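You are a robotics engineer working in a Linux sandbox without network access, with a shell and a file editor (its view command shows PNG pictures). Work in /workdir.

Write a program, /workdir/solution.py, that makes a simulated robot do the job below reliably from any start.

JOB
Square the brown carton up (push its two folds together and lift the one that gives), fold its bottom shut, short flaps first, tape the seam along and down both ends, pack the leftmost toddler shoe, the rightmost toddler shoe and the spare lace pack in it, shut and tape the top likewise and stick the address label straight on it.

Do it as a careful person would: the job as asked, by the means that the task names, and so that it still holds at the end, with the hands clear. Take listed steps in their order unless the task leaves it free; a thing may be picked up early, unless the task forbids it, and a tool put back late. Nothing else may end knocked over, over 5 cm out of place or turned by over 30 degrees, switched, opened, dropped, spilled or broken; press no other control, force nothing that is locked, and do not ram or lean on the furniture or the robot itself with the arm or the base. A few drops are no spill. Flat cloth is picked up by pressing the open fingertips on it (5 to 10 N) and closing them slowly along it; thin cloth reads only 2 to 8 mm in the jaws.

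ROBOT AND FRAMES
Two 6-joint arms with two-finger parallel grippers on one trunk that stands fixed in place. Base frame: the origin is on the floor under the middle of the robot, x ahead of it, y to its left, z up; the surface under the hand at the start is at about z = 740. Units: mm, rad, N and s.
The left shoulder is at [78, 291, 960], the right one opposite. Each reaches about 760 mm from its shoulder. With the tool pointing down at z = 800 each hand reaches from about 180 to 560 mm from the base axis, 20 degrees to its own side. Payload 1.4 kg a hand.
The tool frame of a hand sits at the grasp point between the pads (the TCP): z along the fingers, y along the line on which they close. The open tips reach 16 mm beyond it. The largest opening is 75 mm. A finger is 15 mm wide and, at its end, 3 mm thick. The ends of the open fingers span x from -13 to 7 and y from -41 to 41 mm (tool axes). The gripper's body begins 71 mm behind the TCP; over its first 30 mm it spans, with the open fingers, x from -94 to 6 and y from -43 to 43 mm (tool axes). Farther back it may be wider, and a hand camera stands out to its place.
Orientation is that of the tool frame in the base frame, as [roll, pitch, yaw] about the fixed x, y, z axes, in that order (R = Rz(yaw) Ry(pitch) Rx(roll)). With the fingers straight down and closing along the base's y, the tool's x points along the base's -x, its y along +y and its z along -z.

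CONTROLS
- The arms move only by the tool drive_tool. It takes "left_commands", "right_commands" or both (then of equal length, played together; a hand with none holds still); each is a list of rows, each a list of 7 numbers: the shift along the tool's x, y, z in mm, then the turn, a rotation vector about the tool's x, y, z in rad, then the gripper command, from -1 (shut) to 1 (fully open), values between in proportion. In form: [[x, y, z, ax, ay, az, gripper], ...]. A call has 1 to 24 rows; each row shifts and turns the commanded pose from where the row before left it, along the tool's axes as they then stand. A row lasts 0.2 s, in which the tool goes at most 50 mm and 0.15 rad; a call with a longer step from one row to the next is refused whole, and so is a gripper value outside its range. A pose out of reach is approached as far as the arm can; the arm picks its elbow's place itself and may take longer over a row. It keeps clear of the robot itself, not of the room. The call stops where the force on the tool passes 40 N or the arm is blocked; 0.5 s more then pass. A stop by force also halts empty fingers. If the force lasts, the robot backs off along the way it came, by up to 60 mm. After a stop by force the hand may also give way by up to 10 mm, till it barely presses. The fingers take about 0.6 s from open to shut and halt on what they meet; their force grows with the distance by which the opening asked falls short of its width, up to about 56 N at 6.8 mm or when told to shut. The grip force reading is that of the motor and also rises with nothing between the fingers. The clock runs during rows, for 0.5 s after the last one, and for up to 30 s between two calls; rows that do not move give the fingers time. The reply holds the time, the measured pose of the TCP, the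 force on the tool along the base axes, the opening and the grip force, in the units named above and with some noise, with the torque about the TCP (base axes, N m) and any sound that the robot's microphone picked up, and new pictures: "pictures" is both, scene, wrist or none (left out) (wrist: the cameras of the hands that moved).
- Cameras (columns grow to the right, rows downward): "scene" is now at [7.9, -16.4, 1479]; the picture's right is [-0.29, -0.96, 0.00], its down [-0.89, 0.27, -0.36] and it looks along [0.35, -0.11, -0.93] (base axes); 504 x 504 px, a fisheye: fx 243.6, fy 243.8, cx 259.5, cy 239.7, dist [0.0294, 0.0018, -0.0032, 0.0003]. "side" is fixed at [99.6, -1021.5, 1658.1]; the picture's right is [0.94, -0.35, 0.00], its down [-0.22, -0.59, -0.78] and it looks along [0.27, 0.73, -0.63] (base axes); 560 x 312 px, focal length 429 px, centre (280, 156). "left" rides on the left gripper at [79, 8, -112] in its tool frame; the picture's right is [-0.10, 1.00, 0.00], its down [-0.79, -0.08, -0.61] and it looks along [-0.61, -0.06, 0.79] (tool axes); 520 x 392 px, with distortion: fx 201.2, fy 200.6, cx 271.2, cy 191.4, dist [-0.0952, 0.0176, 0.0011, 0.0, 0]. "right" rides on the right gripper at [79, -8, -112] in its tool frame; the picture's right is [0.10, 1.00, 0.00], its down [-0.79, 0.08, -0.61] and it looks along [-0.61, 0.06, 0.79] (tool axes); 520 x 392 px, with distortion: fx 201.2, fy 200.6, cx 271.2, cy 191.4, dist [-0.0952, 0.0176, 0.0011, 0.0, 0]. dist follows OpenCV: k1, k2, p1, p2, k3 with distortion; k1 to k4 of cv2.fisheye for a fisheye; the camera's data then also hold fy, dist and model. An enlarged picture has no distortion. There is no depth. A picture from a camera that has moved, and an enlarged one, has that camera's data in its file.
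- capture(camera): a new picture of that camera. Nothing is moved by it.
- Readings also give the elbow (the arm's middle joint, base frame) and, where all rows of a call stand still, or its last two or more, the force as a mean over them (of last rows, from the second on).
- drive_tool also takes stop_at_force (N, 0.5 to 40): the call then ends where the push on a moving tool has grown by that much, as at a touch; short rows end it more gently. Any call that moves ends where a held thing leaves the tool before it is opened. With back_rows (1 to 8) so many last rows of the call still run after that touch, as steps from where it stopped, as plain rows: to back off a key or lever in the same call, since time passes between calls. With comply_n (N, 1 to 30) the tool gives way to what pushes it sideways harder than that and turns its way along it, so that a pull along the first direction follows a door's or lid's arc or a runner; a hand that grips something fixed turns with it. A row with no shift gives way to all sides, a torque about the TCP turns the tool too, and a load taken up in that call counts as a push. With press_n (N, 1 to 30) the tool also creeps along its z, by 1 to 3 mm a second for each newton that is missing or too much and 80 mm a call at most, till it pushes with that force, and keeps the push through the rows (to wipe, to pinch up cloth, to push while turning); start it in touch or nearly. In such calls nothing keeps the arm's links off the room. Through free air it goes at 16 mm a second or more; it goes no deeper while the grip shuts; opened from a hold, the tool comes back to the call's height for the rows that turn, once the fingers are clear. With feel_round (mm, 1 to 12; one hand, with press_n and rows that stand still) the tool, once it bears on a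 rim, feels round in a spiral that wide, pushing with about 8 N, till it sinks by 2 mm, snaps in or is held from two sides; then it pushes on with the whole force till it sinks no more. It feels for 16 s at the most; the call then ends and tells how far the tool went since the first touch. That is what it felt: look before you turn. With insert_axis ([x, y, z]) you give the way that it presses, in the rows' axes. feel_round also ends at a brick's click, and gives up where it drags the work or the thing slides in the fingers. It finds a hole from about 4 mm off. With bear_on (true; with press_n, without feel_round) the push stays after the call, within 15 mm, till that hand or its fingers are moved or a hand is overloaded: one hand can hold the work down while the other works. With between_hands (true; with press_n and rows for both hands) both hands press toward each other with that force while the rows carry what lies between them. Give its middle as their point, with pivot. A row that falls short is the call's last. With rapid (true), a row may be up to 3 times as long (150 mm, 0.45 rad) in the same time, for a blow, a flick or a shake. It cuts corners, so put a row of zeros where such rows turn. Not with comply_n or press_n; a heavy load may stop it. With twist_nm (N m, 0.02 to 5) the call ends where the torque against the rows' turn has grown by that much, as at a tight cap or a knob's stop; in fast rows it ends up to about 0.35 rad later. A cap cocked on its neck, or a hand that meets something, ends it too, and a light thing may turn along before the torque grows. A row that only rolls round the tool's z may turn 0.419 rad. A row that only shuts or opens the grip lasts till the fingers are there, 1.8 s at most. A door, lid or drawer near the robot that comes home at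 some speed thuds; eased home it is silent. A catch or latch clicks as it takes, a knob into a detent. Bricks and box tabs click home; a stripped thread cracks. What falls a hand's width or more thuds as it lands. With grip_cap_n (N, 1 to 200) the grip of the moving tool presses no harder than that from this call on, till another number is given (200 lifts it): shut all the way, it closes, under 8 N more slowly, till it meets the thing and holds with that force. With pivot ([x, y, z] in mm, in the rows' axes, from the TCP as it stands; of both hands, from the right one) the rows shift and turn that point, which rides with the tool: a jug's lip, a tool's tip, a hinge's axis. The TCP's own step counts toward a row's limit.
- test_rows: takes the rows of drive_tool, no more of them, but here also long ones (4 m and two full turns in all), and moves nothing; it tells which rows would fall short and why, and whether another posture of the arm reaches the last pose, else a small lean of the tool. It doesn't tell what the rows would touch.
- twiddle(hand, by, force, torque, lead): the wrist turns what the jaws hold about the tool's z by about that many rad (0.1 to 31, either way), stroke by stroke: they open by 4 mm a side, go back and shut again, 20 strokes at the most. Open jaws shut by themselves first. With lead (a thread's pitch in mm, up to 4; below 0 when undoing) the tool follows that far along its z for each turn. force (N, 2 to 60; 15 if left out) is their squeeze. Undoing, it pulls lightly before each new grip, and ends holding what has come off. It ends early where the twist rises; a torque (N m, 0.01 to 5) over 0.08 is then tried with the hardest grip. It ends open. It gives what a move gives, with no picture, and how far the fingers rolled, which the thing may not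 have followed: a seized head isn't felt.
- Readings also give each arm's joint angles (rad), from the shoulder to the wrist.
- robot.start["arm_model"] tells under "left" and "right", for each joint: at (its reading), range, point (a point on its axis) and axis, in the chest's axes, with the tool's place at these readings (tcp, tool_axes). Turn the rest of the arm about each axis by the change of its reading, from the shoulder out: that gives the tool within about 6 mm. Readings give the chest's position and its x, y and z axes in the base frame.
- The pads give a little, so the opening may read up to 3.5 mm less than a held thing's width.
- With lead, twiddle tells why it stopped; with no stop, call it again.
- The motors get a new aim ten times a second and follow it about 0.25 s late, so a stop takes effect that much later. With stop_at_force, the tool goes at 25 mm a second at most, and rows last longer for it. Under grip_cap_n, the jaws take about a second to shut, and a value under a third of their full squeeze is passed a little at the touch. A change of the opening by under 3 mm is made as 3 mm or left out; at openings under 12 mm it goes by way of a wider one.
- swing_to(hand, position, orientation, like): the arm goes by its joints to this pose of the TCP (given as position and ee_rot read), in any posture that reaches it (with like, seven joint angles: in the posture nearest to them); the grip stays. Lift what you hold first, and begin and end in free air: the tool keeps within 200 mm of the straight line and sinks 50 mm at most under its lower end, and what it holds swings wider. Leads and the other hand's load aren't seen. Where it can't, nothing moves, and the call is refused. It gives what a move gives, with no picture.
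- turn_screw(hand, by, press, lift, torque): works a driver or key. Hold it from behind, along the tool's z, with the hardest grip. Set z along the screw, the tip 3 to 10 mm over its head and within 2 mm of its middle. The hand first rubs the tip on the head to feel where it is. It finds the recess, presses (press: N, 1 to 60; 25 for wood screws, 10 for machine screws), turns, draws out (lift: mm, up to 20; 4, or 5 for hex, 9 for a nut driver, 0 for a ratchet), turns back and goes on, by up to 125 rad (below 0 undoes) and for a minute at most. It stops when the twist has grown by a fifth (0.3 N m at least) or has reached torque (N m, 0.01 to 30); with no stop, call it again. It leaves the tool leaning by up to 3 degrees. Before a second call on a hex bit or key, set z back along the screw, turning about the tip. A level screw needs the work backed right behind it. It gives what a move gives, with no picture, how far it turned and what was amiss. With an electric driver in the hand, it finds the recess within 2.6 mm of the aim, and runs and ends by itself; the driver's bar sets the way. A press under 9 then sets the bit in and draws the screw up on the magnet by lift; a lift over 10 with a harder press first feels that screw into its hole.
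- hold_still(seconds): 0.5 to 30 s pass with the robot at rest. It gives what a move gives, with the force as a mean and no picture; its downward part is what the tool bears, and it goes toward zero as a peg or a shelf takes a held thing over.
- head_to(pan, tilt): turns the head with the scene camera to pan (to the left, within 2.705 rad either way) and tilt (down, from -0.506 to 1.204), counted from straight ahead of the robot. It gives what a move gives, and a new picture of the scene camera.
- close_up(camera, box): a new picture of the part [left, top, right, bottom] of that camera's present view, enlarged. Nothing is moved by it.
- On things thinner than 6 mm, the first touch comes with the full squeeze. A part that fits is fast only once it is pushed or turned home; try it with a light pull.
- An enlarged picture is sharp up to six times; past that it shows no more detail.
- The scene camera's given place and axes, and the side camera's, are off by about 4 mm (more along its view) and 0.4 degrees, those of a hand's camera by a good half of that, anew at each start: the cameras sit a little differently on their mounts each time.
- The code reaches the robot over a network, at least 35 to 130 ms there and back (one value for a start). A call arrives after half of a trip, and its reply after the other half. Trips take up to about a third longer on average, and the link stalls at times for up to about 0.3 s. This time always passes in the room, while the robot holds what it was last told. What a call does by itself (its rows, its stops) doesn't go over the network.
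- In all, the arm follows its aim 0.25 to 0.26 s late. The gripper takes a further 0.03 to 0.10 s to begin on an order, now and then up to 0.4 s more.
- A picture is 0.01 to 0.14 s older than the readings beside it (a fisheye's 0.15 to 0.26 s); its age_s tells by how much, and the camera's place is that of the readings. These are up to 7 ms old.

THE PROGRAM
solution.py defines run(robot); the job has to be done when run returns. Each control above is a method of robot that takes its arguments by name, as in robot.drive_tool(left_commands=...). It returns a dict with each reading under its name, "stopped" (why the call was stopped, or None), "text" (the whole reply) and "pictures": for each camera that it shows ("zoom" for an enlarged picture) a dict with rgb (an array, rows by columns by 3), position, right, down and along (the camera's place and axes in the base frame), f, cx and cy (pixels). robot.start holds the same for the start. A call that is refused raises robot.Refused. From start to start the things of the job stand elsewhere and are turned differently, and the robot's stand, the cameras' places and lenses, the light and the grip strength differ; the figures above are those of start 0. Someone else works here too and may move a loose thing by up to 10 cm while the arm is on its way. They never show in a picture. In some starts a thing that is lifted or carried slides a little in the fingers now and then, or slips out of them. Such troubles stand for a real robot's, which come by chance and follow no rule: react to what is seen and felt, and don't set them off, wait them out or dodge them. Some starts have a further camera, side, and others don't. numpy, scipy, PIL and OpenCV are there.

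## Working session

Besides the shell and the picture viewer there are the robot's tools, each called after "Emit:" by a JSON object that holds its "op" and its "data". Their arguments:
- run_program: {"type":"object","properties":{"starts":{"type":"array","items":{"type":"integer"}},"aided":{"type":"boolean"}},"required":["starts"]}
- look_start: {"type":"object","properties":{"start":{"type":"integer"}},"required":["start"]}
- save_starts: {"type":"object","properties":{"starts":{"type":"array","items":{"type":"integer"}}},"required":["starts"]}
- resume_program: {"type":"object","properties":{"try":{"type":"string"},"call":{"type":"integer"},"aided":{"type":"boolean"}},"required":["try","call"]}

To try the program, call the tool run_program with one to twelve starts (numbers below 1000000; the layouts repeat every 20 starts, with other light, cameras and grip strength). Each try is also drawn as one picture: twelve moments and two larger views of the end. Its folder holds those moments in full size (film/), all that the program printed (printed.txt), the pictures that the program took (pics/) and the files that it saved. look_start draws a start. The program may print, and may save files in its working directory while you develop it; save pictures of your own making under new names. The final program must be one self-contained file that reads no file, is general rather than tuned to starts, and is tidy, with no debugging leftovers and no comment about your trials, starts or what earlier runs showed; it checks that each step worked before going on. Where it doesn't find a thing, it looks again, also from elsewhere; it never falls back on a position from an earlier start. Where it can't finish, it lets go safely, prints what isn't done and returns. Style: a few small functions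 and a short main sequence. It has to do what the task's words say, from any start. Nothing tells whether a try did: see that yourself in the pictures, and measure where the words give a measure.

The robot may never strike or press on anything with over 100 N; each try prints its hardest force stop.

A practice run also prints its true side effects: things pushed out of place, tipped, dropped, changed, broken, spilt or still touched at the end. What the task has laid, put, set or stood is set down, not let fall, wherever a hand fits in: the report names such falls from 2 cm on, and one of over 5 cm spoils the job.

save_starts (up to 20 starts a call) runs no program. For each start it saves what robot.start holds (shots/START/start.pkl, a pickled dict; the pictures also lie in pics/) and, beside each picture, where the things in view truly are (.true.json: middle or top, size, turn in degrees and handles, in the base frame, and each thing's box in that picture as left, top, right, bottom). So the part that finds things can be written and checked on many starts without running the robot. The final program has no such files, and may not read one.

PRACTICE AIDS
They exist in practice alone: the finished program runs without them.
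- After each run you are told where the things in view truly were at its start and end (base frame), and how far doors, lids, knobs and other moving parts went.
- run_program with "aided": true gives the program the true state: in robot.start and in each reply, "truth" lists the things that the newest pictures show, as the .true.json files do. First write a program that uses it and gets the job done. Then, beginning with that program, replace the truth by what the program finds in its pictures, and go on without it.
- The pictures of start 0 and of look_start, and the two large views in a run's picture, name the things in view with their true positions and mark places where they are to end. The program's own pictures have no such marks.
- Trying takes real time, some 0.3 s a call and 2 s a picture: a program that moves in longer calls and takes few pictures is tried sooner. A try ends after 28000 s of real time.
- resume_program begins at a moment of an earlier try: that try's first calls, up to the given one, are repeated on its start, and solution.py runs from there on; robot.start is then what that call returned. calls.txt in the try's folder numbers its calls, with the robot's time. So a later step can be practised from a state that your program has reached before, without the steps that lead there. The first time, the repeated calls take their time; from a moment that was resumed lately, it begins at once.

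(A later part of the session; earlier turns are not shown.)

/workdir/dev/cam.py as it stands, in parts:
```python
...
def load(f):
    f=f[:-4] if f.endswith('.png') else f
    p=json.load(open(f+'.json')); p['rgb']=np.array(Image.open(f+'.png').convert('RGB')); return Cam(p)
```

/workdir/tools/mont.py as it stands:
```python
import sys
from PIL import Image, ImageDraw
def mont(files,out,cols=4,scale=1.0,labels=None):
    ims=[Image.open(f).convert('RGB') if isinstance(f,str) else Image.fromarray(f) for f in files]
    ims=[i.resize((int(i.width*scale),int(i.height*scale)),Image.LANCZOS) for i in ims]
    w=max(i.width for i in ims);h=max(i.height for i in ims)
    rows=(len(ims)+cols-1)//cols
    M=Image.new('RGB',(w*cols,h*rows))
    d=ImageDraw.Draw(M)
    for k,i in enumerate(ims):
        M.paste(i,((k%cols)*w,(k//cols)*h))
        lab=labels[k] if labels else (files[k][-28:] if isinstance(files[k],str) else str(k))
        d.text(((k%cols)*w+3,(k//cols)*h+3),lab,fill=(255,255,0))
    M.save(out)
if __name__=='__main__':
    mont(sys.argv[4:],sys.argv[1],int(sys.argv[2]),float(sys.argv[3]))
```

```bash
cd /workdir; cat sol/e_tape.py sol/f_pack.py sol/h_run.py
```

```text
# ---------------------------------------------------------------- taping
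# The gun's frame is at its middle as it lies on its side, with x from the handle to the roller.

ROLLER, HANDLE, GUN_WEIGHT = vec(141, -50, 0), vec(-50, -17.5, -4), (vec(25, 0, 0), 4.6)
GUN_GRASP = tool(slant(X, 5), X)


def in_hand(point):
    return (point - HANDLE) @ GUN_GRASP


def at_gun(gun, up, jaw=None):
    return {"right": gun.goal(HANDLE + (29 + up) * Z, GUN_GRASP, jaw, NIL, NIL)}


def come_over(arms, eyes, hand, kind, above):
    """Bring a hand over the place where a thing was last seen, and follow it up with the hand's camera."""
    places = eyes.places[kind.name]
    arms.travel(above(places[0], 150))
    for _ in range(4):
        last = places[0]
        arms.settle(above(last, 0), within=4)
        found = locate(eyes.peek(hand, last.origin), kind, last.origin, 140, len(places))
        if not found:
            arms.move(above(last, 150))
            rest_hands(arms)
            look_for(arms, eyes, kind, len(places))
            break
        places[0] = min(found, key=last.apart)
        if last.apart(places[0]) < 45:
            return places[0]
    raise Trouble(f"the {kind.name} isn't where it was")


def take_gun(arms, eyes):
    gun = come_over(arms, eyes, "right", GUN, lambda gun, up: at_gun(gun, 70 + 0.7 * up, 60))
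    arms.settle(at_gun(gun, 0), speed=10)
    if not 16 < arms.grip("right", 0) < 28:
        raise Trouble("the right hand missed the tape gun")
    arms.right.load = in_hand(GUN_WEIGHT[0]), GUN_WEIGHT[1]
    arms.move(at_gun(gun, 10), at_gun(gun, 170), speed=12)
    return gun


def put_gun_back(arms, gun):
    arms.travel(at_gun(gun, 230), 25)
    arms.settle(at_gun(gun, 30), speed=15)
    arms.move(at_gun(gun, 2), speed=6, trim=2)
    arms.right.load = NIL, 0
    arms.move(at_gun(gun, 0), speed=5, wait=1)
    arms.grip("right", 55)
    arms.move(at_gun(gun, 50), at_gun(gun, 170), speed=20)


class Roller:
    """Guides the gun's roller in the carton's frame: by place along a face, by force into it."""

    def __init__(self, arms, box):
        self.arms, self.box, self.at = arms, box, in_hand(ROLLER)
        self.x, self.z, self.force = 0, 0, NIL

    def goal(self, x, z, pitch, push=NIL, y=0):
        nose = vec(cos(pitch), 0, -sin(pitch))
        return {"right": self.box.goal(vec(x, y, z), np.c_[nose, np.cross(-Y, nose), -Y] @ GUN_GRASP, 0, push, self.at)}

    def go(self, x, z, pitch, push_x=None, push_z=None, speed=6):
        """Where no push is given, the force that the last step lacked is added."""
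        push = vec(self.force[0] if push_x is None else push_x, self.force[1], self.force[2] if push_z is None else push_z)
        self.arms.move(self.goal(x, z, pitch, push), speed=speed)
        self.force = push + self.arms.right.strain() @ self.box.turn
        self.x, y, self.z = self.box.local(self.arms.right.place(self.at))
        log("  %d %d %d > %d %d %d F" % (x, z, pitch, self.x, y, self.z), *self.force.round(1), self.arms.heard.split("\n")[0], truly(self))

    def correct(self, x, z):
        """Take the roller to be at (x, z), as felt from the carton's faces."""
        self.at = self.at + self.box.turn @ vec(x - self.x, 0, z - self.z) @ self.arms.right.turn
        self.x, self.z = x, z

    def align(self, eyes):
        """See how far to the side the roller truly is."""
        arm, across = self.arms.right, self.box.turn[:, 1]
        off = (eyes.roller() - arm.place(self.at)) @ across
        self.at = self.at + off * across @ arm.turn


def side_hold(box, up, press=0):
    """The left fingertip on the back flap, out of the gun's way."""
    return {"left": box.goal(vec(-75, 64, TOP + 3 + up), aslant(36, -46, -170), 0, -press * Z)}


def tape_first_end(roller):
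    """Press the tape on the right end wall, roll up it and over the edge."""
    roller.go(168, -12, 92, 0, 0, speed=15)
    roller.go(146, -12, 92, -1.5)
    for push in (-3, -5.5):
        roller.go(roller.x, -12, 92, push)
    wall = roller.x
    for z in (4, 20, 32):
        roller.go(wall, z, 92, -5.5)
    for z in range(38, 100, 5):
        roller.go(wall, z, 92, -2.2)
        if roller.x < wall - 12:
            break
    else:
        raise Trouble("the roller doesn't come over the carton's edge")
    roller.go(wall - 17, roller.z + 2, 92, 0)
    roller.go(wall - 17, roller.z, 92, 0, -1.5)
    roller.go(wall - 17, roller.z - 3, 92, None, -7)
    roller.go(wall - 40, roller.z, 92, None, -7)
    roller.correct(roller.x + 135 - wall, 65)


def roll_to(roller, x, press=8):
    roller.go(x, roller.z, np.interp(x, [-110, -20, 60, 100], [22, 60, 88, 92]), None, -press)


def tape_far_end(roller, eyes):
    """Roll on till the roller drops over the edge, then down the left end wall, and tip the blade into the tape."""
    top = roller.z
    for x in range(-104, -180, -7):
        roll_to(roller, x, 5.5)
        if roller.z < top - 10:
            break
    roller.go(roller.x - 10, top - 28, 18, 0, 0)
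    roller.align(eyes)
    roller.go(roller.x - 3, top - 36, 18)
    roller.go(roller.x, top - 36, 18, 2)
    for down in (36, 50, 64, 78):
        roller.go(roller.x, top - down, 18, 5.5)
        if roller.force[2] < -9:
            raise Trouble("the gun catches on the carton's edge")
    for pitch in range(30, 62, 5):
        roller.go(roller.x, top - down, pitch, 5, -2)
        if "snap" in roller.arms.heard:
            break
    roller.go(roller.x - 25, top - down, 30, 0, 0, speed=10)
    roller.go(roller.x - 10, top + 25, 35, 0, 0, speed=15)


def tape_seam(arms, eyes, box):
    roller = Roller(arms, box)
    arms.travel(roller.goal(175, 110, 92), 25)
    roller.go(172, 20, 92, 0, 0, speed=15)
    roller.align(eyes)
    tape_first_end(roller)
    for x in (80, 60):
        roll_to(roller, x)
    arms.move(straddle(box, 35), speed=10)
    arms.move(side_hold(box, 35))
    arms.settle(side_hold(box, 10))
    arms.move(side_hold(box, 0), side_hold(box, 0, 12), side_hold(box, 0, 24), speed=6, trim=3)
    for x in range(45, -91, -15):
        if x == 15:
            roller.align(eyes)
        roll_to(roller, x)
    tape_far_end(roller, eyes)
    arms.travel(roller.goal(100, 110, 88), 25)
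    arms.move(side_hold(box, 0), side_hold(box, 60), speed=15)


def tape(arms, eyes):
    box = eyes.carton()
    gun = take_gun(arms, eyes)
    hold_shut(arms, box)
    spy("box")
    tape_seam(arms, eyes, box)
    put_gun_back(arms, gun)
    rest_hands(arms)
    eyes.taped(eyes.carton(SHUT))


# ---------------------------------------------------------------- packing

Grasp = namedtuple("Grasp", "top height squeeze tilts")
GRASPS = {SHOE.name: Grasp(63, 30, 25, (28, 36, 44)), PACK.name: Grasp(28, 21, 10, (40, 44, 25, 10))}
FLOOR = -46.5


def at_thing(thing, kind, tilt, up=0, jaw=None):
    return {"left": thing.goal(Z * (GRASPS[kind.name].height + up), aslant(tilt, 0, 180), jaw, NIL, NIL)}


def take(arms, eyes, kind):
    """Lift the leftmost thing of a kind, and tell the hand's tilt."""
    grasp = GRASPS[kind.name]
    tilt = min(grasp.tilts, key=lambda t: max(3, lean("left", at_thing(eyes.places[kind.name][0], kind, t)["left"])))
    thing = come_over(arms, eyes, "left", kind, lambda thing, up: at_thing(thing, kind, tilt, 72 + up, 75))
    arms.move(at_thing(thing, kind, tilt), speed=10, trim=2)
    print("   tilt", tilt, "miss", arms.left.miss())
    if arms.grip("left", 0, grasp.squeeze) < 25:
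        raise Trouble(f"the left hand missed the {kind.name}")
    print("   width", arms.left.opening)
    arms.left.load = NIL, 0.8
    arms.move(at_thing(thing, kind, tilt, 70), speed=15)
    arms.shift(25, left=145 * Z + 70 * unit((SHOULDER["left"] - thing.origin) * [1, 1, 0]))
    return tilt


def pack(arms, eyes, kind, x, y, up=0):
    """Lower a thing through the middle of the opening, then aside and against the right wall."""
    box = eyes.carton()
    tilt = take(arms, eyes, kind)

    def at(x, y, up):
        return at_thing(box.moved(x, y, FLOOR), kind, tilt, up)
    arms.travel(at(25, 0, 205), 30)
    arms.settle(at(25, 0, 200))
    spy("left")
    arms.move(at(25, 0, 165), at(x, 0, 150), at(x, 0, 74), at(x + 6, y, 72), speed=10, trim=2)
    print("   in", arms.left.miss())
    arms.move(at(x + 6, y, up - 3), speed=8, wait=1, trim=2)
    print("   down", arms.left.miss())
    arms.left.load = NIL, 0
    arms.grip("left", arms.left.opening + 14)
    eyes.places[kind.name].pop(0)
    arms.move(at(x, y, 60), at(x, 0, 85), at(x, 0, 200), speed=15)
    rest_hands(arms)
    spy("packed")


# ---------------------------------------------------------------- the job

STEPS = [
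    ("find the things", look_round),
    ("square the carton up", square_up),
    ("stand it bottom up", stand_up),
    ("fold the left bottom flap", fold_left_flap),
    ("fold the right bottom flap", fold_right_flap),
    ("fold the long bottom flaps", fold_long_flaps),
    ("tape the bottom", tape),
    ("turn the carton over", turn_over),
    ("pack the leftmost shoe", pack, SHOE, 45, 36),
    ("pack the rightmost shoe", pack, SHOE, 45, -36),
    ("pack the lace pack", pack, PACK, 72, 0, 42),
    ("fold the left top flap", fold_left_flap),
    ("fold the right top flap", fold_right_flap),
    ("fold the long top flaps", fold_long_flaps),
    ("tape the top", tape),
]
```

```bash
cd /workdir; cat dev/full.py dev/harness.py; cat tools/pv.py tools/dv.py
```

```text
from harness import *
import time
NAMES={'shoe':('toddler shoe',90),'lace pack':('spare lace pack',0),'label':('address label',90),'tape gun':('red tape gun',0)}
def true_box(truth,z):
    T={t['name']:t for t in truth or []}; C={}; A=[]; B=[]
    g=lambda n:T.get('brown carton'+n)
    ax=[vec(*g(' %s wall'%n)['axis']) for n in('right','back','left') if g(' %s wall'%n)]
    ax=unit(np.mean(ax,0)) if ax else -X if z==ON_SIDE else Z*np.sign(z-830)
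    for n,L,k,h in(('front',A,1,51),('right',B,1,46.6),('back',A,-1,51),('left',B,-1,46.6)):
        w=g('' if n=='front' else ' %s wall'%n)
        for e,sg in(('bottom',1),('top',-1)):
            f=g(' %s %s flap'%(n,e))
            if f: L.append(-k*sg*vec(*f['axis'])); C[n]=vec(*f['pivot'])-sg*h*ax
        if w:
            C[n]=vec(*w['centre'])
            if 'pivot' in w and not L: L.append(k*unit(C[n]-w['pivot']))
    if not C or not(A or B): return None
    a=unit(C['right']-C['left']) if 'left' in C and 'right' in C else unit(np.mean(A,0)) if A else np.cross(np.mean(B,0),ax)
    b=unit(C['back']-C['front']) if 'back' in C and 'front' in C else unit(np.mean(B,0)) if B else np.cross(ax,a)
    c=np.mean([C[n]-o for n,o in(('right',121*a),('left',-121*a),('back',86*b),('front',-86*b)) if n in C],0)
    now={''.join(w[0] for w in n.split()[2:4]):t['now'] for n,t in sorted(T.items()) if 'now' in t and 'flap' in n}
    return dict(c=c,a=a,b=b,ax=ax,now=now)
def box_text(t): return '(%.0f,%.0f,%.0f,%.0f) th%.0f '%(*t['c'],wrap(bearing(t['a'])+60,180)-60,np.degrees(np.arccos(t['a']@t['b'])))+' '.join('%s%.0f'%kv for kv in t['now'].items() if abs(kv[1])>3.5)
class Dev2(Dev):
    def __init__(s,robot):
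        s.tap=Tap(robot); s.arms=Arms(s.tap); s.v={}; S.seen=s.seen; S.spy=s.spy; s.said=None
        if robot.start['time']==0: s.eyes=Eyes(s.arms); return
        s.eyes=Eyes.__new__(Eyes); s.eyes.arms=s.arms
        for f in sorted(glob.glob('/workdir/runs/*/ck_*.pkl'),key=os.path.getmtime)[::-1]:
            with open(f,'rb') as h:
                d=key(robot.start)-pickle.load(h)
                if -3<d[0]<9 and abs(d[1:]).max()<4:
                    s.tap.n,s.arms.left,s.arms.right,e,s.v=pickle.load(h); s.eyes.__dict__.update(e); print('resumed',f[14:]); return
        raise SystemExit('no checkpoint')
    def keep(s,tag,**more):
        r=s.tap.pic
        pickle.dump(dict(pic=next(iter(r['pictures'].values())),truth=r.get('truth'),arms={h:(s.arms[h].tcp,s.arms[h].turn,s.arms[h].opening) for h in SIDE},**more),open('d_%03d_%s.pkl'%(s.tap.n,tag.replace(' ','')),'wb'))
    def seen(s,name,p,F,score,match):
        T=s.tap.pic.get('truth') or []; q='' if score>.7 and match>.65 else ' q%.2f/%.2f'%(score,match); cam=next(iter(s.tap.pic['pictures']))[0]
        if name=='carton':
            t=true_box(T,F.origin[2]); s.keep('box',**(t or {}))
            if not t: print('   box?',show(F),F.flaps.round(),q); return
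            e=-F.local(t['c'])[:2]; da=wrap(F.deg-bearing(t['a']),180); txt=box_text(t)+(' ERR %s %.0f'%(e.round(),da) if abs(e).max()>6 or abs(da)>2 else '')+q
            if txt!=s.said: print('   box',txt)
            s.said=txt
        elif name=='roller':
            g=[t for t in T if t['name']=='red tape gun']; A=s.arms.right; G=A.turn@GUN_GRASP.T; r=F
            if g:
                c,h=vec(*g[0]['centre']),vec(*g[0]['handles'][0]); u=unit(h-c); v=unit(np.cross(G[:,2],u)); u0=unit(vec(-93.3,-17.4,0)); r=c+u*(ROLLER@u0)+v*(ROLLER@np.cross(Z,u0))
            s.keep('roller',p=r); print('   roller off %.0f err %.0f m%.2f'%((F-A.place(in_hand(ROLLER)))@G[:,2],(F-r)@G[:,2],match))
        else:
            s.keep(name,F=(*F.origin,F.deg)); n,o=NAMES.get(name,(None,0)); L=[t for t in T if t['name']==n]
            if not L: print('  ',cam,name,show(F),q); return
            t=min(L,key=lambda t:np.hypot(*F.local(vec(*t['centre']))[:2])); e=vec(*-F.local(vec(*t['centre']))[:2],wrap(F.deg-t['yaw']-o,180))
            if cam!='z' or q or abs(e).max()>7: print('  ',cam,name,'err',e.round(),q)
    def spy(s,tag):
        if tag in('left','right'): s.tap.capture(camera=tag); s.keep(tag); return
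        s.eyes.look(s.eyes.box.origin+30*Z,75); T=s.tap.pic.get('truth'); t=true_box(T,s.eyes.box.origin[2]); s.keep('spy',**(t or {}))
        if not t: return
        if tag=='packed':
            F=Frame(*t['c'],wrap(bearing(t['a'])+60,180)-60); print('    in box',[(*F.local(vec(*x['centre'])).round().astype(int).tolist(),x['tilt']) for x in T if x['name'] in('toddler shoe','spare lace pack')])
        elif tag=='label':
            F=Frame(*t['c'],wrap(bearing(t['a'])+60,180)-60); print('    label',[(*F.local(vec(*x['centre'])).round().astype(int).tolist(),round(wrap(x['yaw']+90-F.deg,180)),x['tilt'],x['foot_top_z']) for x in T if x['name']=='address label'])
        else: print('    >',box_text(t))
def go(robot,until=99,tries=1):
    d=Dev2(robot)
    for i in range(d.v.get('next',0),min(len(STEPS),until+1)):
        try: STEPS[i][1](d.arms,d.eyes,*STEPS[i][2:]) if tries==1 else attempt(d.arms,d.eyes,*STEPS[i][1:])
        except Trouble as t: print('TROUBLE',t); return d
        d.v['next']=i+1; d.mark('%d%s'%(i,STEPS[i][1].__name__))
    return d
"dev only: loads sol/*.py into one namespace, adds checkpoints and truth eyes"
import sys,glob,pickle,json,os,types
sys.path.insert(0,'/workdir/dev'); sys.path.insert(0,'/workdir/tools')
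import numpy as np
np.set_printoptions(precision=1,suppress=True,linewidth=200)
S=types.ModuleType('S'); sys.modules['S']=S
for f in sorted(glob.glob('/workdir/sol/*.py')): exec(compile(open(f).read(),f,'exec'),S.__dict__)
from S import *
import cv2
LAY=pickle.load(open('/workdir/looks/layouts.pkl','rb'))
def things(k):
    L=LAY[k]; fl=Frame(*L['flat'][0][:2],740,L['flat'][0][2]); R=[('shoe',s,(54,143,63)) for s in L['shoes']]+[('pack',L['pack'][0],(75,45,28))]
    R+=[('gun',L['gun'][0] if L['gun'] else (*fl.at(vec(365,177,0))[:2],fl.deg+180),(307,125,58))]
    l=L['label'][0]; R+=[('feeder',(*(vec(*l[:2],0)+27*heading(l[2]+90))[:2],l[2]),(120,118,75))]
    lf=[o for o in L['other'] if 'leaflet' in o[0]]
    if lf: R+=[('leaflet',lf[0][1],(420,193,265))]
    elif k in(0,2,4,5,7,8,11,17): R+=[('leaflet',(*fl.at(vec(0,429,0))[:2],fl.deg),(420,193,265))]
    return R
class Tap:
    "counts calls, keeps checkpoints"
    def __init__(s,robot): s.r=robot; s.start=robot.start; s.Refused=robot.Refused; s.n=0; s.last=robot.start; s.truth=robot.start.get('truth')
    def __getattr__(s,name):
        def f(**k):
            r=getattr(s.r,name)(**k); s.n+=1
            if 'left_position' in r: s.last=r
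            if 'truth' in r: s.truth=r['truth']
            if r.get('pictures'): s.pic=r
            if name=='drive_tool':
                x=[l for l in r['text'].split('\n') if l and not l.startswith(('time','left_','right_','chest','head pan','left joints','right joints'))]
                if x and x[0].replace(', rip','')!='heard: rip': print('   !',s.n,' '.join(x)[:150])
            return r
        return f
def slack(hand, goal):
    q = inverse(hand, goal.point - goal.turn @ goal.at, goal.turn)
    return min((q - LOW).min(), (HIGH - q).min())
def key(r): return np.r_[r['time'],r['left_position'],r['right_position']]
class Dev:
    def __init__(s,robot,Eyes=None):
        s.tap=Tap(robot); s.arms=Arms(s.tap); s.eyes=(Eyes or TruthEyes)(s.arms); s.v={}
        if robot.start['time']>0:
            for f in sorted(glob.glob('/workdir/runs/*/ck_*.pkl'),key=os.path.getmtime)[::-1]:
                with open(f,'rb') as h:
                    k=pickle.load(h); d=key(robot.start)-k
                    if -.1<d[0]<9 and abs(d[1:]).max()<3:
                        s.tap.n,s.arms.left,s.arms.right,e,s.v=pickle.load(h); s.eyes.__dict__.update(e); print('resumed',f[9:]); break
            else: raise SystemExit('no checkpoint')
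    def mark(s,name):
        with open(f'ck_{name}.pkl','wb') as h:
            pickle.dump(key(s.tap.last),h); pickle.dump((s.tap.n,s.arms.left,s.arms.right,{k:v for k,v in s.eyes.__dict__.items() if k not in('arms','r')},s.v),h)
        print('== %s: call %d t%d'%(name,s.tap.n,s.tap.last['time']))
    def show(s,tag=''):
        print('  ',tag,*['| %s miss%s w%.0f'%(h[0],s.arms[h].miss().round().astype(int),s.arms[h].opening) for h in SIDE])
    def zoom(s,cam,P,half):
        from cam import Cam
        try: c=Cam(s.tap.capture(camera=cam)['pictures'][cam])
        except s.tap.Refused: cam='scene'; c=Cam(s.tap.capture(camera=cam)['pictures'][cam])
        u,v=c.project(np.array(P,float)); H,W=c.rgb.shape[:2]; a=half;b=half*H/W
        u=np.clip(u,a,W-a);v=np.clip(v,b,H-b)
        return s.tap.close_up(camera=cam,box=[int(x) for x in(u-a,v-b,u+a,v+b)])
def show(F): return '(%.0f,%.0f,%.0f,%.0f)'%(*F.origin,F.deg)
class TruthEyes:
    def __init__(s,arms): s.arms=arms; s.k=None
    def layout(s,k):
        s.k=k; m=np.ones((300,400),'uint8')
        for n,p,sz in things(k):
            P=Frame(*p[:2],0,p[2]).at(np.array([(i*sz[0]/2,j*sz[1]/2,0) for i,j in((1,1),(1,-1),(-1,-1),(-1,1))]))
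            if n=='gun': P=Frame(*p[:2],0,p[2]).at(np.c_[[(-153,-30),(-153,-5),(-20,-5),(-10,45),(35,63),(80,45),(95,0),(135,-20),(153,-45),(150,-62),(90,-62),(-20,-32)],np.zeros(12)])
            cv2.fillPoly(m,[((P[:,1::-1]+[1000,200])/4).round().astype('int32')],0)
        s.map=4*(cv2.distanceTransform(m,cv2.DIST_L2,5)-cv2.distanceTransform(1-m,cv2.DIST_L2,5))
    def room(s,P): i=((P[...,:2]+[200,1000])/4).round().astype(int); return s.map[i[...,0],i[...,1]].min(-1)
    def zoom(s,P,half):
        u,v=np.clip(s.head.pixels(P),half,504-half)
        return s.arms.robot.close_up(camera='scene',box=[int(x) for x in(u-half,v-half,u+half,v+half)])
    def keep(s,tag,r,**more):
        pickle.dump(dict(pic=next(iter(r['pictures'].values())),truth=r['truth'],arms={h:(s.arms[h].tcp,s.arms[h].turn,s.arms[h].opening) for h in SIDE},**more),open('d_%03d_%s.pkl'%(s.arms.robot.n,tag),'wb'))
    def truth(s,P=None,half=90):
        s.r=s.zoom(P,half) if P is not None else s.arms.robot.capture(camera='scene')
        s.T=s.r['truth']; return {t['name']:t for t in s.T}
    def survey(s):
        s.head=Picture(s.arms.call('head_to',pan=-.3,tilt=1.1)['pictures']['scene']); f=s.flat()
        s.layout(int(np.argmin([f.apart(Frame(*L['flat'][0][:2],740,L['flat'][0][2])) for L in LAY])))
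        for P in((520,180),(520,-200),(300,-520)): s.keep('survey',s.zoom(vec(*P,740),100))
    def flat(s):
        T=s.truth(); T.update(s.truth(vec(350,-180,740),110)); w,k=[(T['brown carton %s wall'%n],k) for n,k in(('right',-120),('left',120),('back',-85)) if 'brown carton %s wall'%n in T][0]
        a=np.cross(Z,w['axis']); a*=-np.sign(a[1]); f=Frame(*(vec(*w['centre'])+k*a)[:2],740,bearing(a)); print('   flat',show(f)); s.keep('flat',s.r,frame=(*f.origin,f.deg)); return f
    def carton(s,guess=None):
        T=s.truth(guess.origin if guess else vec(330,-220,828),90); C={}; A=[]; B=[]
        g=lambda n:T.get('brown carton'+n)
        ax=[vec(*g(' %s wall'%n)['axis']) for n in('right','back','left') if g(' %s wall'%n)]
        ax=unit(np.mean(ax,0)) if ax else -X if guess is None else Z*np.sign(guess.origin[2]-830)
        for n,L,k,h in(('front',A,1,51),('right',B,1,46.6),('back',A,-1,51),('left',B,-1,46.6)):
            w=g('' if n=='front' else ' %s wall'%n)
            for e,sg in(('bottom',1),('top',-1)):
                f=g(' %s %s flap'%(n,e))
                if f: L.append(-k*sg*vec(*f['axis'])); C[n]=vec(*f['pivot'])-sg*h*ax
            if w:
                C[n]=vec(*w['centre'])
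                if 'pivot' in w and not L: L.append(k*unit(C[n]-w['pivot']))
        if not C: print('   box hidden'); return guess
        a=unit(C['right']-C['left']) if 'left' in C and 'right' in C else unit(np.mean(A,0)) if A else np.cross(ax,np.mean(B,0))
        b=unit(C['back']-C['front']) if 'back' in C and 'front' in C else unit(np.mean(B,0)) if B else np.cross(a,ax)
        c=np.mean([C[n]-o for n,o in(('right',120*a),('left',-120*a),('back',85*b),('front',-85*b)) if n in C],0); F=Frame(*c,wrap(bearing(a)+55,180)-55)
        s.now={''.join(w[0] for w in n.split()[2:]):t['now'] for n,t in sorted(T.items()) if 'now' in t and 'carton' in n}
        s.keep('box',s.r,c=c,a=a,b=b,ax=ax)
        print('   box',show(F),'th%.0f'%np.degrees(np.arccos(a@b)),' '.join('%s%.0f'%(k[:2],v) for k,v in s.now.items() if abs(v)>2.5 and k[1]!='w')); return F
    def roller(s):
        g=s.truth(s.arms.right.place(in_hand(vec(60,-10,20))),60).get('red tape gun'); c,h=vec(*g['centre']),vec(*g['handles'][0]); G=s.arms.right.turn@GUN_GRASP.T; u=unit(h-c); v=unit(np.cross(G[:,2],u)); u0=unit(vec(-93.3,-17.4,0))
        p=c+u*(ROLLER@u0)+v*(ROLLER@np.cross(Z,u0)); s.keep('roller',s.r,p=p)
        return p
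def truly(r):
    T={t['name']:t for t in r.arms.robot.capture(camera='scene').get('truth',[])}; g=T.get('red tape gun')
    if not g: return ''
    c,h=vec(*g['centre']),vec(*g['handles'][0]); A=r.arms.right; G=A.turn@GUN_GRASP.T; u=unit(h-c); v=unit(np.cross(G[:,2],u)); u0=unit(vec(-93.3,-17.4,0)); p=c+u*(ROLLER@u0)+v*(ROLLER@np.cross(Z,u0))
    e=np.degrees(np.cross(G@u0,u))@G
    return '| true %d %d %d dh %d %d %d rot %.1f %.1f'%(*r.box.local(p).round(),*((h-A.place(in_hand(vec(-93.3,-17.4,0))))@G).round(),e[1],e[2])
S.truly=lambda r:''
# pv.py [run-prefix|last] cols scale [slice a:b:c] [pattern]
import sys,glob,os
sys.path.insert(0,'/workdir/tools')
from mont import mont
if os.path.exists('/workdir/v/a.png'): os.remove('/workdir/v/a.png')
run=sys.argv[1]
d=sorted(glob.glob('/workdir/runs/*'))[-1] if run=='last' else sorted(glob.glob('/workdir/runs/'+run+'*'))[-1]
pat=sys.argv[5] if len(sys.argv)>5 else 'pics/*'
fs=[f for f in sorted(glob.glob(d+'/'+pat+'.png')) if '/000_' not in f]
if len(sys.argv)>4:
    a=sys.argv[4]
    if ':' in a: fs=fs[slice(*[int(x) if x else None for x in a.split(':')])]
    else: fs=[fs[int(i)] for i in a.split(',')]
print(d,len(fs))
mont(fs,'/workdir/v/a.png',int(sys.argv[2]),float(sys.argv[3]),[os.path.basename(f)[:-4] for f in fs])

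from PIL import Image
Image.open('/workdir/v/a.png').convert('RGB').point(lambda v:int(255*(v/255)**.65)).save('/workdir/v/a.png')
# dv.py cols scale globs...  -> v/a.png of data pickles
import sys,glob,pickle,cv2,numpy as np
def sheet(ims,names,cols,scale,out='/workdir/v/a.png',gamma=.7):
    H=max(i.shape[0] for i in ims); W=max(i.shape[1] for i in ims); h,w=int(H*scale),int(W*scale)
    M=np.zeros((h*-(-len(ims)//cols),w*cols,3),'uint8')
    for n,(im,t) in enumerate(zip(ims,names)):
        im=cv2.resize((255*(im/255)**gamma).astype('uint8'),(int(im.shape[1]*scale),int(im.shape[0]*scale)),interpolation=cv2.INTER_AREA); cv2.putText(im,str(t),(3,12),0,.4,(255,255,0),1)
        M[n//cols*h:n//cols*h+im.shape[0],n%cols*w:n%cols*w+im.shape[1]]=im
    cv2.imwrite(out,M[...,::-1])
if __name__=='__main__':
    fs=[f for g in sys.argv[3:] for f in sorted(glob.glob('/workdir/runs/'+g))]
    sheet([pickle.load(open(f,'rb'))['pic']['rgb'] for f in fs],[f[14:-4].replace('start','').replace('d_','') for f in fs],int(sys.argv[1]),float(sys.argv[2]))
```

```bash
cd /workdir; ls runs | tail -20; nproc; free -g
```

```text
072_start8
073_start8
074_start8
075_start8
076_start3
077_start3
078_start3
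079_start8
080_start8
081_start23
081_start28
081_start35
081_start40
082_start23
082_start28
082_start35
082_start40
083_start35
083_start37
083_start40
2
               total        used        free      shared  buff/cache   available
Mem:               3           0           3           0           0           3
Swap:              0           0           0
```

```bash
cd /workdir; cat runs/083_start40/printed.txt | head -60; ls runs/083_start40 runs/083_start40/film; python tools/pv.py 083_start40 3 0.6 0:12 'film/*'
```

```text
   z shoe err [-3. -9. -2.] 
   z tape gun err [ 1.  8. -2.] 
== 0look_round: call 8 t6
   z flat carton (279,-166,740,-126) 
   z flat carton (290,-193,740,-105) 
   z flat carton (316,-236,740,-87) 
0 [2.0] L [-193.4    5.9] [-11.  -2.   6.] R [189.9   6.7] [ 5. -2.  8.]
12 [2.0] L [-153.1   33. ] [-2.  1. -2.] R [128.5  28.8] [ 3.  2. -1.]
16 [2.0] L [-138.6   49.1] [-1.  1. -3.] R [108.6  32.9] [2. 1. 0.]
20 [2.0] L [-125.9   63.8] [-3. -1. -2.] R [92.7 38.2] [1. 1. 1.]
24 [2.0] L [-121.6   68.9] [-5.  1. -3.] R [79.4 42.7] [ 2. -2.  4.]
28 [2.0] L [-114.9   76.6] [-7. -0. -4.] R [64.8 49.7] [4. 0. 4.]
d15 [2.0] L [-146.2   43.2] [2. 1. 2.] R [126.8  49.1] [-3. -2. -1.]
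d25 [2.0] L [-163.6   26.1] [0. 1. 2.] R [136.   75.2] [ 0. -0. -2.]
d40 [2.0] L [-178.5   14.2] [1. 0. 0.] R [128.6 107.4] [ 0. -1. -3.]
TROUBLE end
runs/083_start40:
calls.txt
ck_0look_round.pkl
d_004_shoe.pkl
d_005_lacepack.pkl
d_006_label.pkl
d_007_tapegun.pkl
d_009_flatcarton.pkl
d_017_flatcarton.pkl
d_026_flatcarton.pkl
film
film.png
pics
printed.txt
solution.py

runs/083_start40/film:
00_0s.png
01_1s.png
02_8s.png
03_13s.png
04_19s.png
05_32s.png
06_39s.png
07_52s.png
08_59s.png
09_65s.png
10_77s.png
11_81s.png
/workdir/runs/083_start40 12
```

View /workdir/v/a.png

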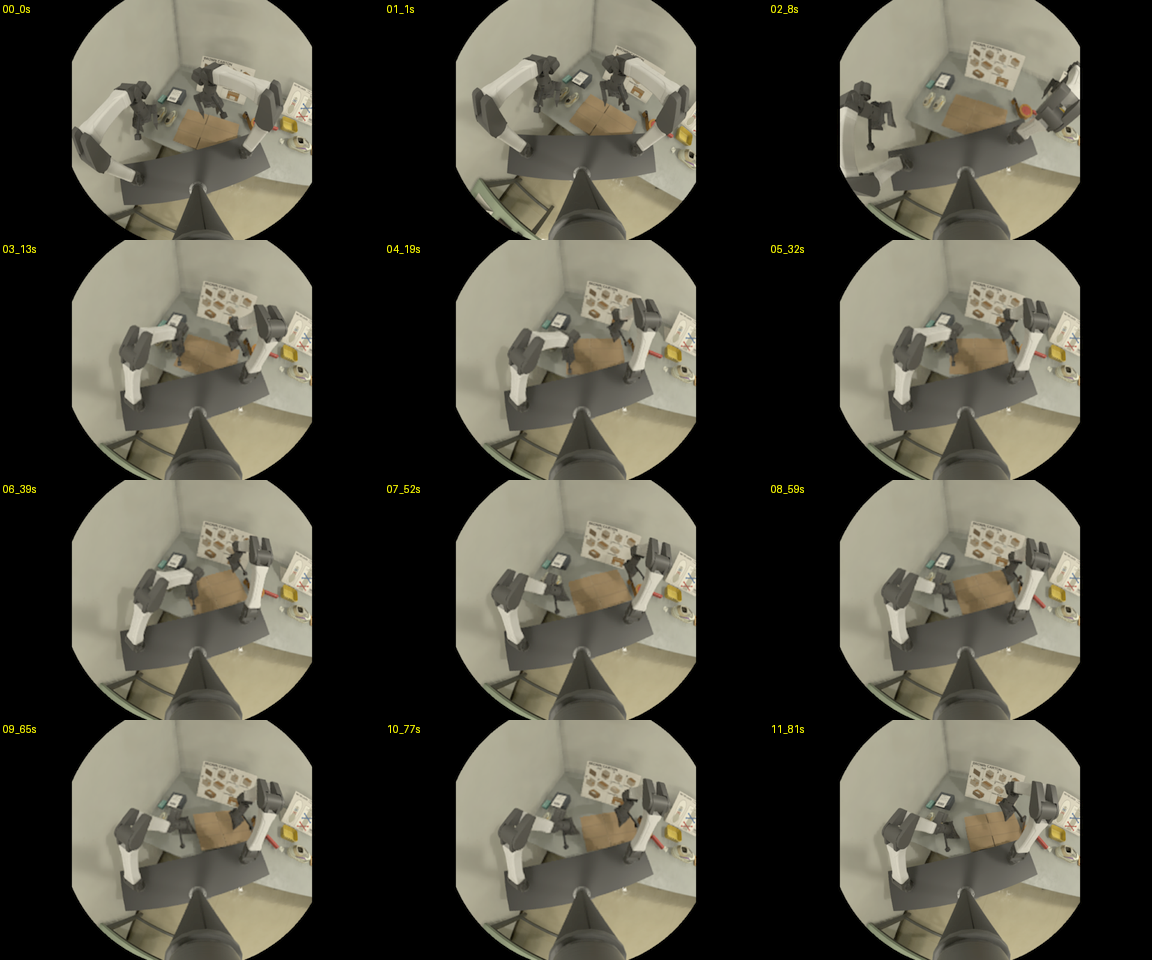

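```bash
cd /workdir; python - <<'E'
import pickle,glob
for r in('082_start40','083_start40'):
  for f in sorted(glob.glob('runs/%s/d_*'%r)):
    d=pickle.load(open(f,'rb'))
    print(f[-22:],[(t['centre'],t['yaw']) for t in d['truth'] if 'gun' in t['name']],d.get('F'))
E
python tools/dv.py 4 0.55 '083_start40/d_007*' '083_start40/d_*flat*'; cat tools/t_map.py | head -50
```

```text
start40/d_004_shoe.pkl [([212.0, -561.0, 769.0], 54.0)] (np.float64(503.1945669426821), np.float64(132.1076833931089), np.float64(740.0), np.float64(-35.94702798139575))
t40/d_005_lacepack.pkl [([212.0, -561.0, 769.0], 54.0)] (np.float64(652.2070482858737), np.float64(105.18764052813715), np.float64(740.0), np.float64(-38.717755271773136))
tart40/d_006_label.pkl [([212.0, -561.0, 769.0], 54.0)] (np.float64(606.0665363020477), np.float64(-0.23829125972841425), np.float64(740.0), np.float64(-35.502119346029076))
rt40/d_007_tapegun.pkl [([212.0, -561.0, 769.0], 54.0)] (np.float64(206.19412294238683), np.float64(-555.1125471536351), np.float64(740.0), np.float64(52.4236754115226))
0/d_009_flatcarton.pkl [([212.0, -561.0, 769.0], 54.0)] (np.float64(278.74429279030244), np.float64(-166.32516181464396), np.float64(740.0), np.float64(-126.64541530388793))
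0/d_018_flatcarton.pkl [([212.0, -561.0, 769.0], 54.0)] (np.float64(286.7380160288039), np.float64(-191.55044998385347), np.float64(740.0), np.float64(-105.2191537250083))
0/d_027_flatcarton.pkl [([212.0, -561.0, 769.0], 54.0)] (np.float64(314.46193647792444), np.float64(-235.5110852257026), np.float64(740.0), np.float64(-87.72575623642878))
_start40/d_045_box.pkl [([204.0, -565.0, 769.0], 34.0)] None
start40/d_004_shoe.pkl [([212.0, -561.0, 769.0], 54.0)] (np.float64(503.55285171952994), np.float64(132.6936042040264), np.float64(740.0), np.float64(-35.230476664755514))
t40/d_005_lacepack.pkl [([212.0, -561.0, 769.0], 54.0)] (np.float64(652.5955446066243), np.float64(106.25519717006745), np.float64(740.0), np.float64(-37.36734959062073))
tart40/d_006_label.pkl [([212.0, -561.0, 769.0], 54.0)] (np.float64(606.2367254523926), np.float64(0.9047444295857544), np.float64(740.0), np.float64(-36.32423398774308))
rt40/d_007_tapegun.pkl [([212.0, -561.0, 769.0], 54.0)] (np.float64(206.5409878022825), np.float64(-555.7098244645073), np.float64(740.0), np.float64(51.79644575175381))
0/d_009_flatcarton.pkl [([212.0, -561.0, 769.0], 54.0)] (np.float64(278.86651726742355), np.float64(-165.9782772791143), np.float64(740.0), np.float64(-126.04589017035835))
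0/d_017_flatcarton.pkl [([212.0, -561.0, 769.0], 54.0)] (np.float64(289.9608618125014), np.float64(-193.2922631920061), np.float64(740.0), np.float64(-104.71040659902947))
0/d_026_flatcarton.pkl [([212.0, -561.0, 769.0], 54.0)] (np.float64(316.30793973146245), np.float64(-236.052125108755), np.float64(740.0), np.float64(-87.29322422506097))
import sys; sys.path[:0]=['/workdir/dev','/workdir/tools']
from t_carton import *
ims=[]
for k in range(20):
    d=pickle.load(open(f'/workdir/looks/{k}.pkl','rb')); A=FA.__new__(FA); A.left,A.right=Arm('left',d['park']),Arm('right',d['park']); A.pic=d['park']['pictures']['scene']; e=Eyes(A); A.pic=d['zr']['pictures']['zoom']
    f=e.find(FLAT,vec(450,-20,740),500)[0]; T=things(k); fr=lambda n,o:[Frame(*p[:2],740,p[2]+o) for m,p,_ in T if m==n]; l=LAY[k]['label'][0]; e.places={'shoe':fr('shoe',90),'lace pack':fr('pack',0),'tape gun':fr('gun',0),'label':[Frame(*l[:2],740,l[2]+90)]}; e.survey(); t=TruthEyes(None); t.layout(k)
    if squaring_spot(e,f).apart(squaring_spot(t,f))>20 or station(e,0).apart(station(t,0)): print(k,show(squaring_spot(e,f)),show(squaring_spot(t,f)),show(station(e,0)),show(station(t,0)))
    ims.append(np.dstack([(e.clear<=0)*255,(t.room(MAP[...,None,:])<=0)*160,0*e.clear]).astype('uint8')[::-1,::-1][:200,50:])
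sheet(ims,range(20),5,.7)
```

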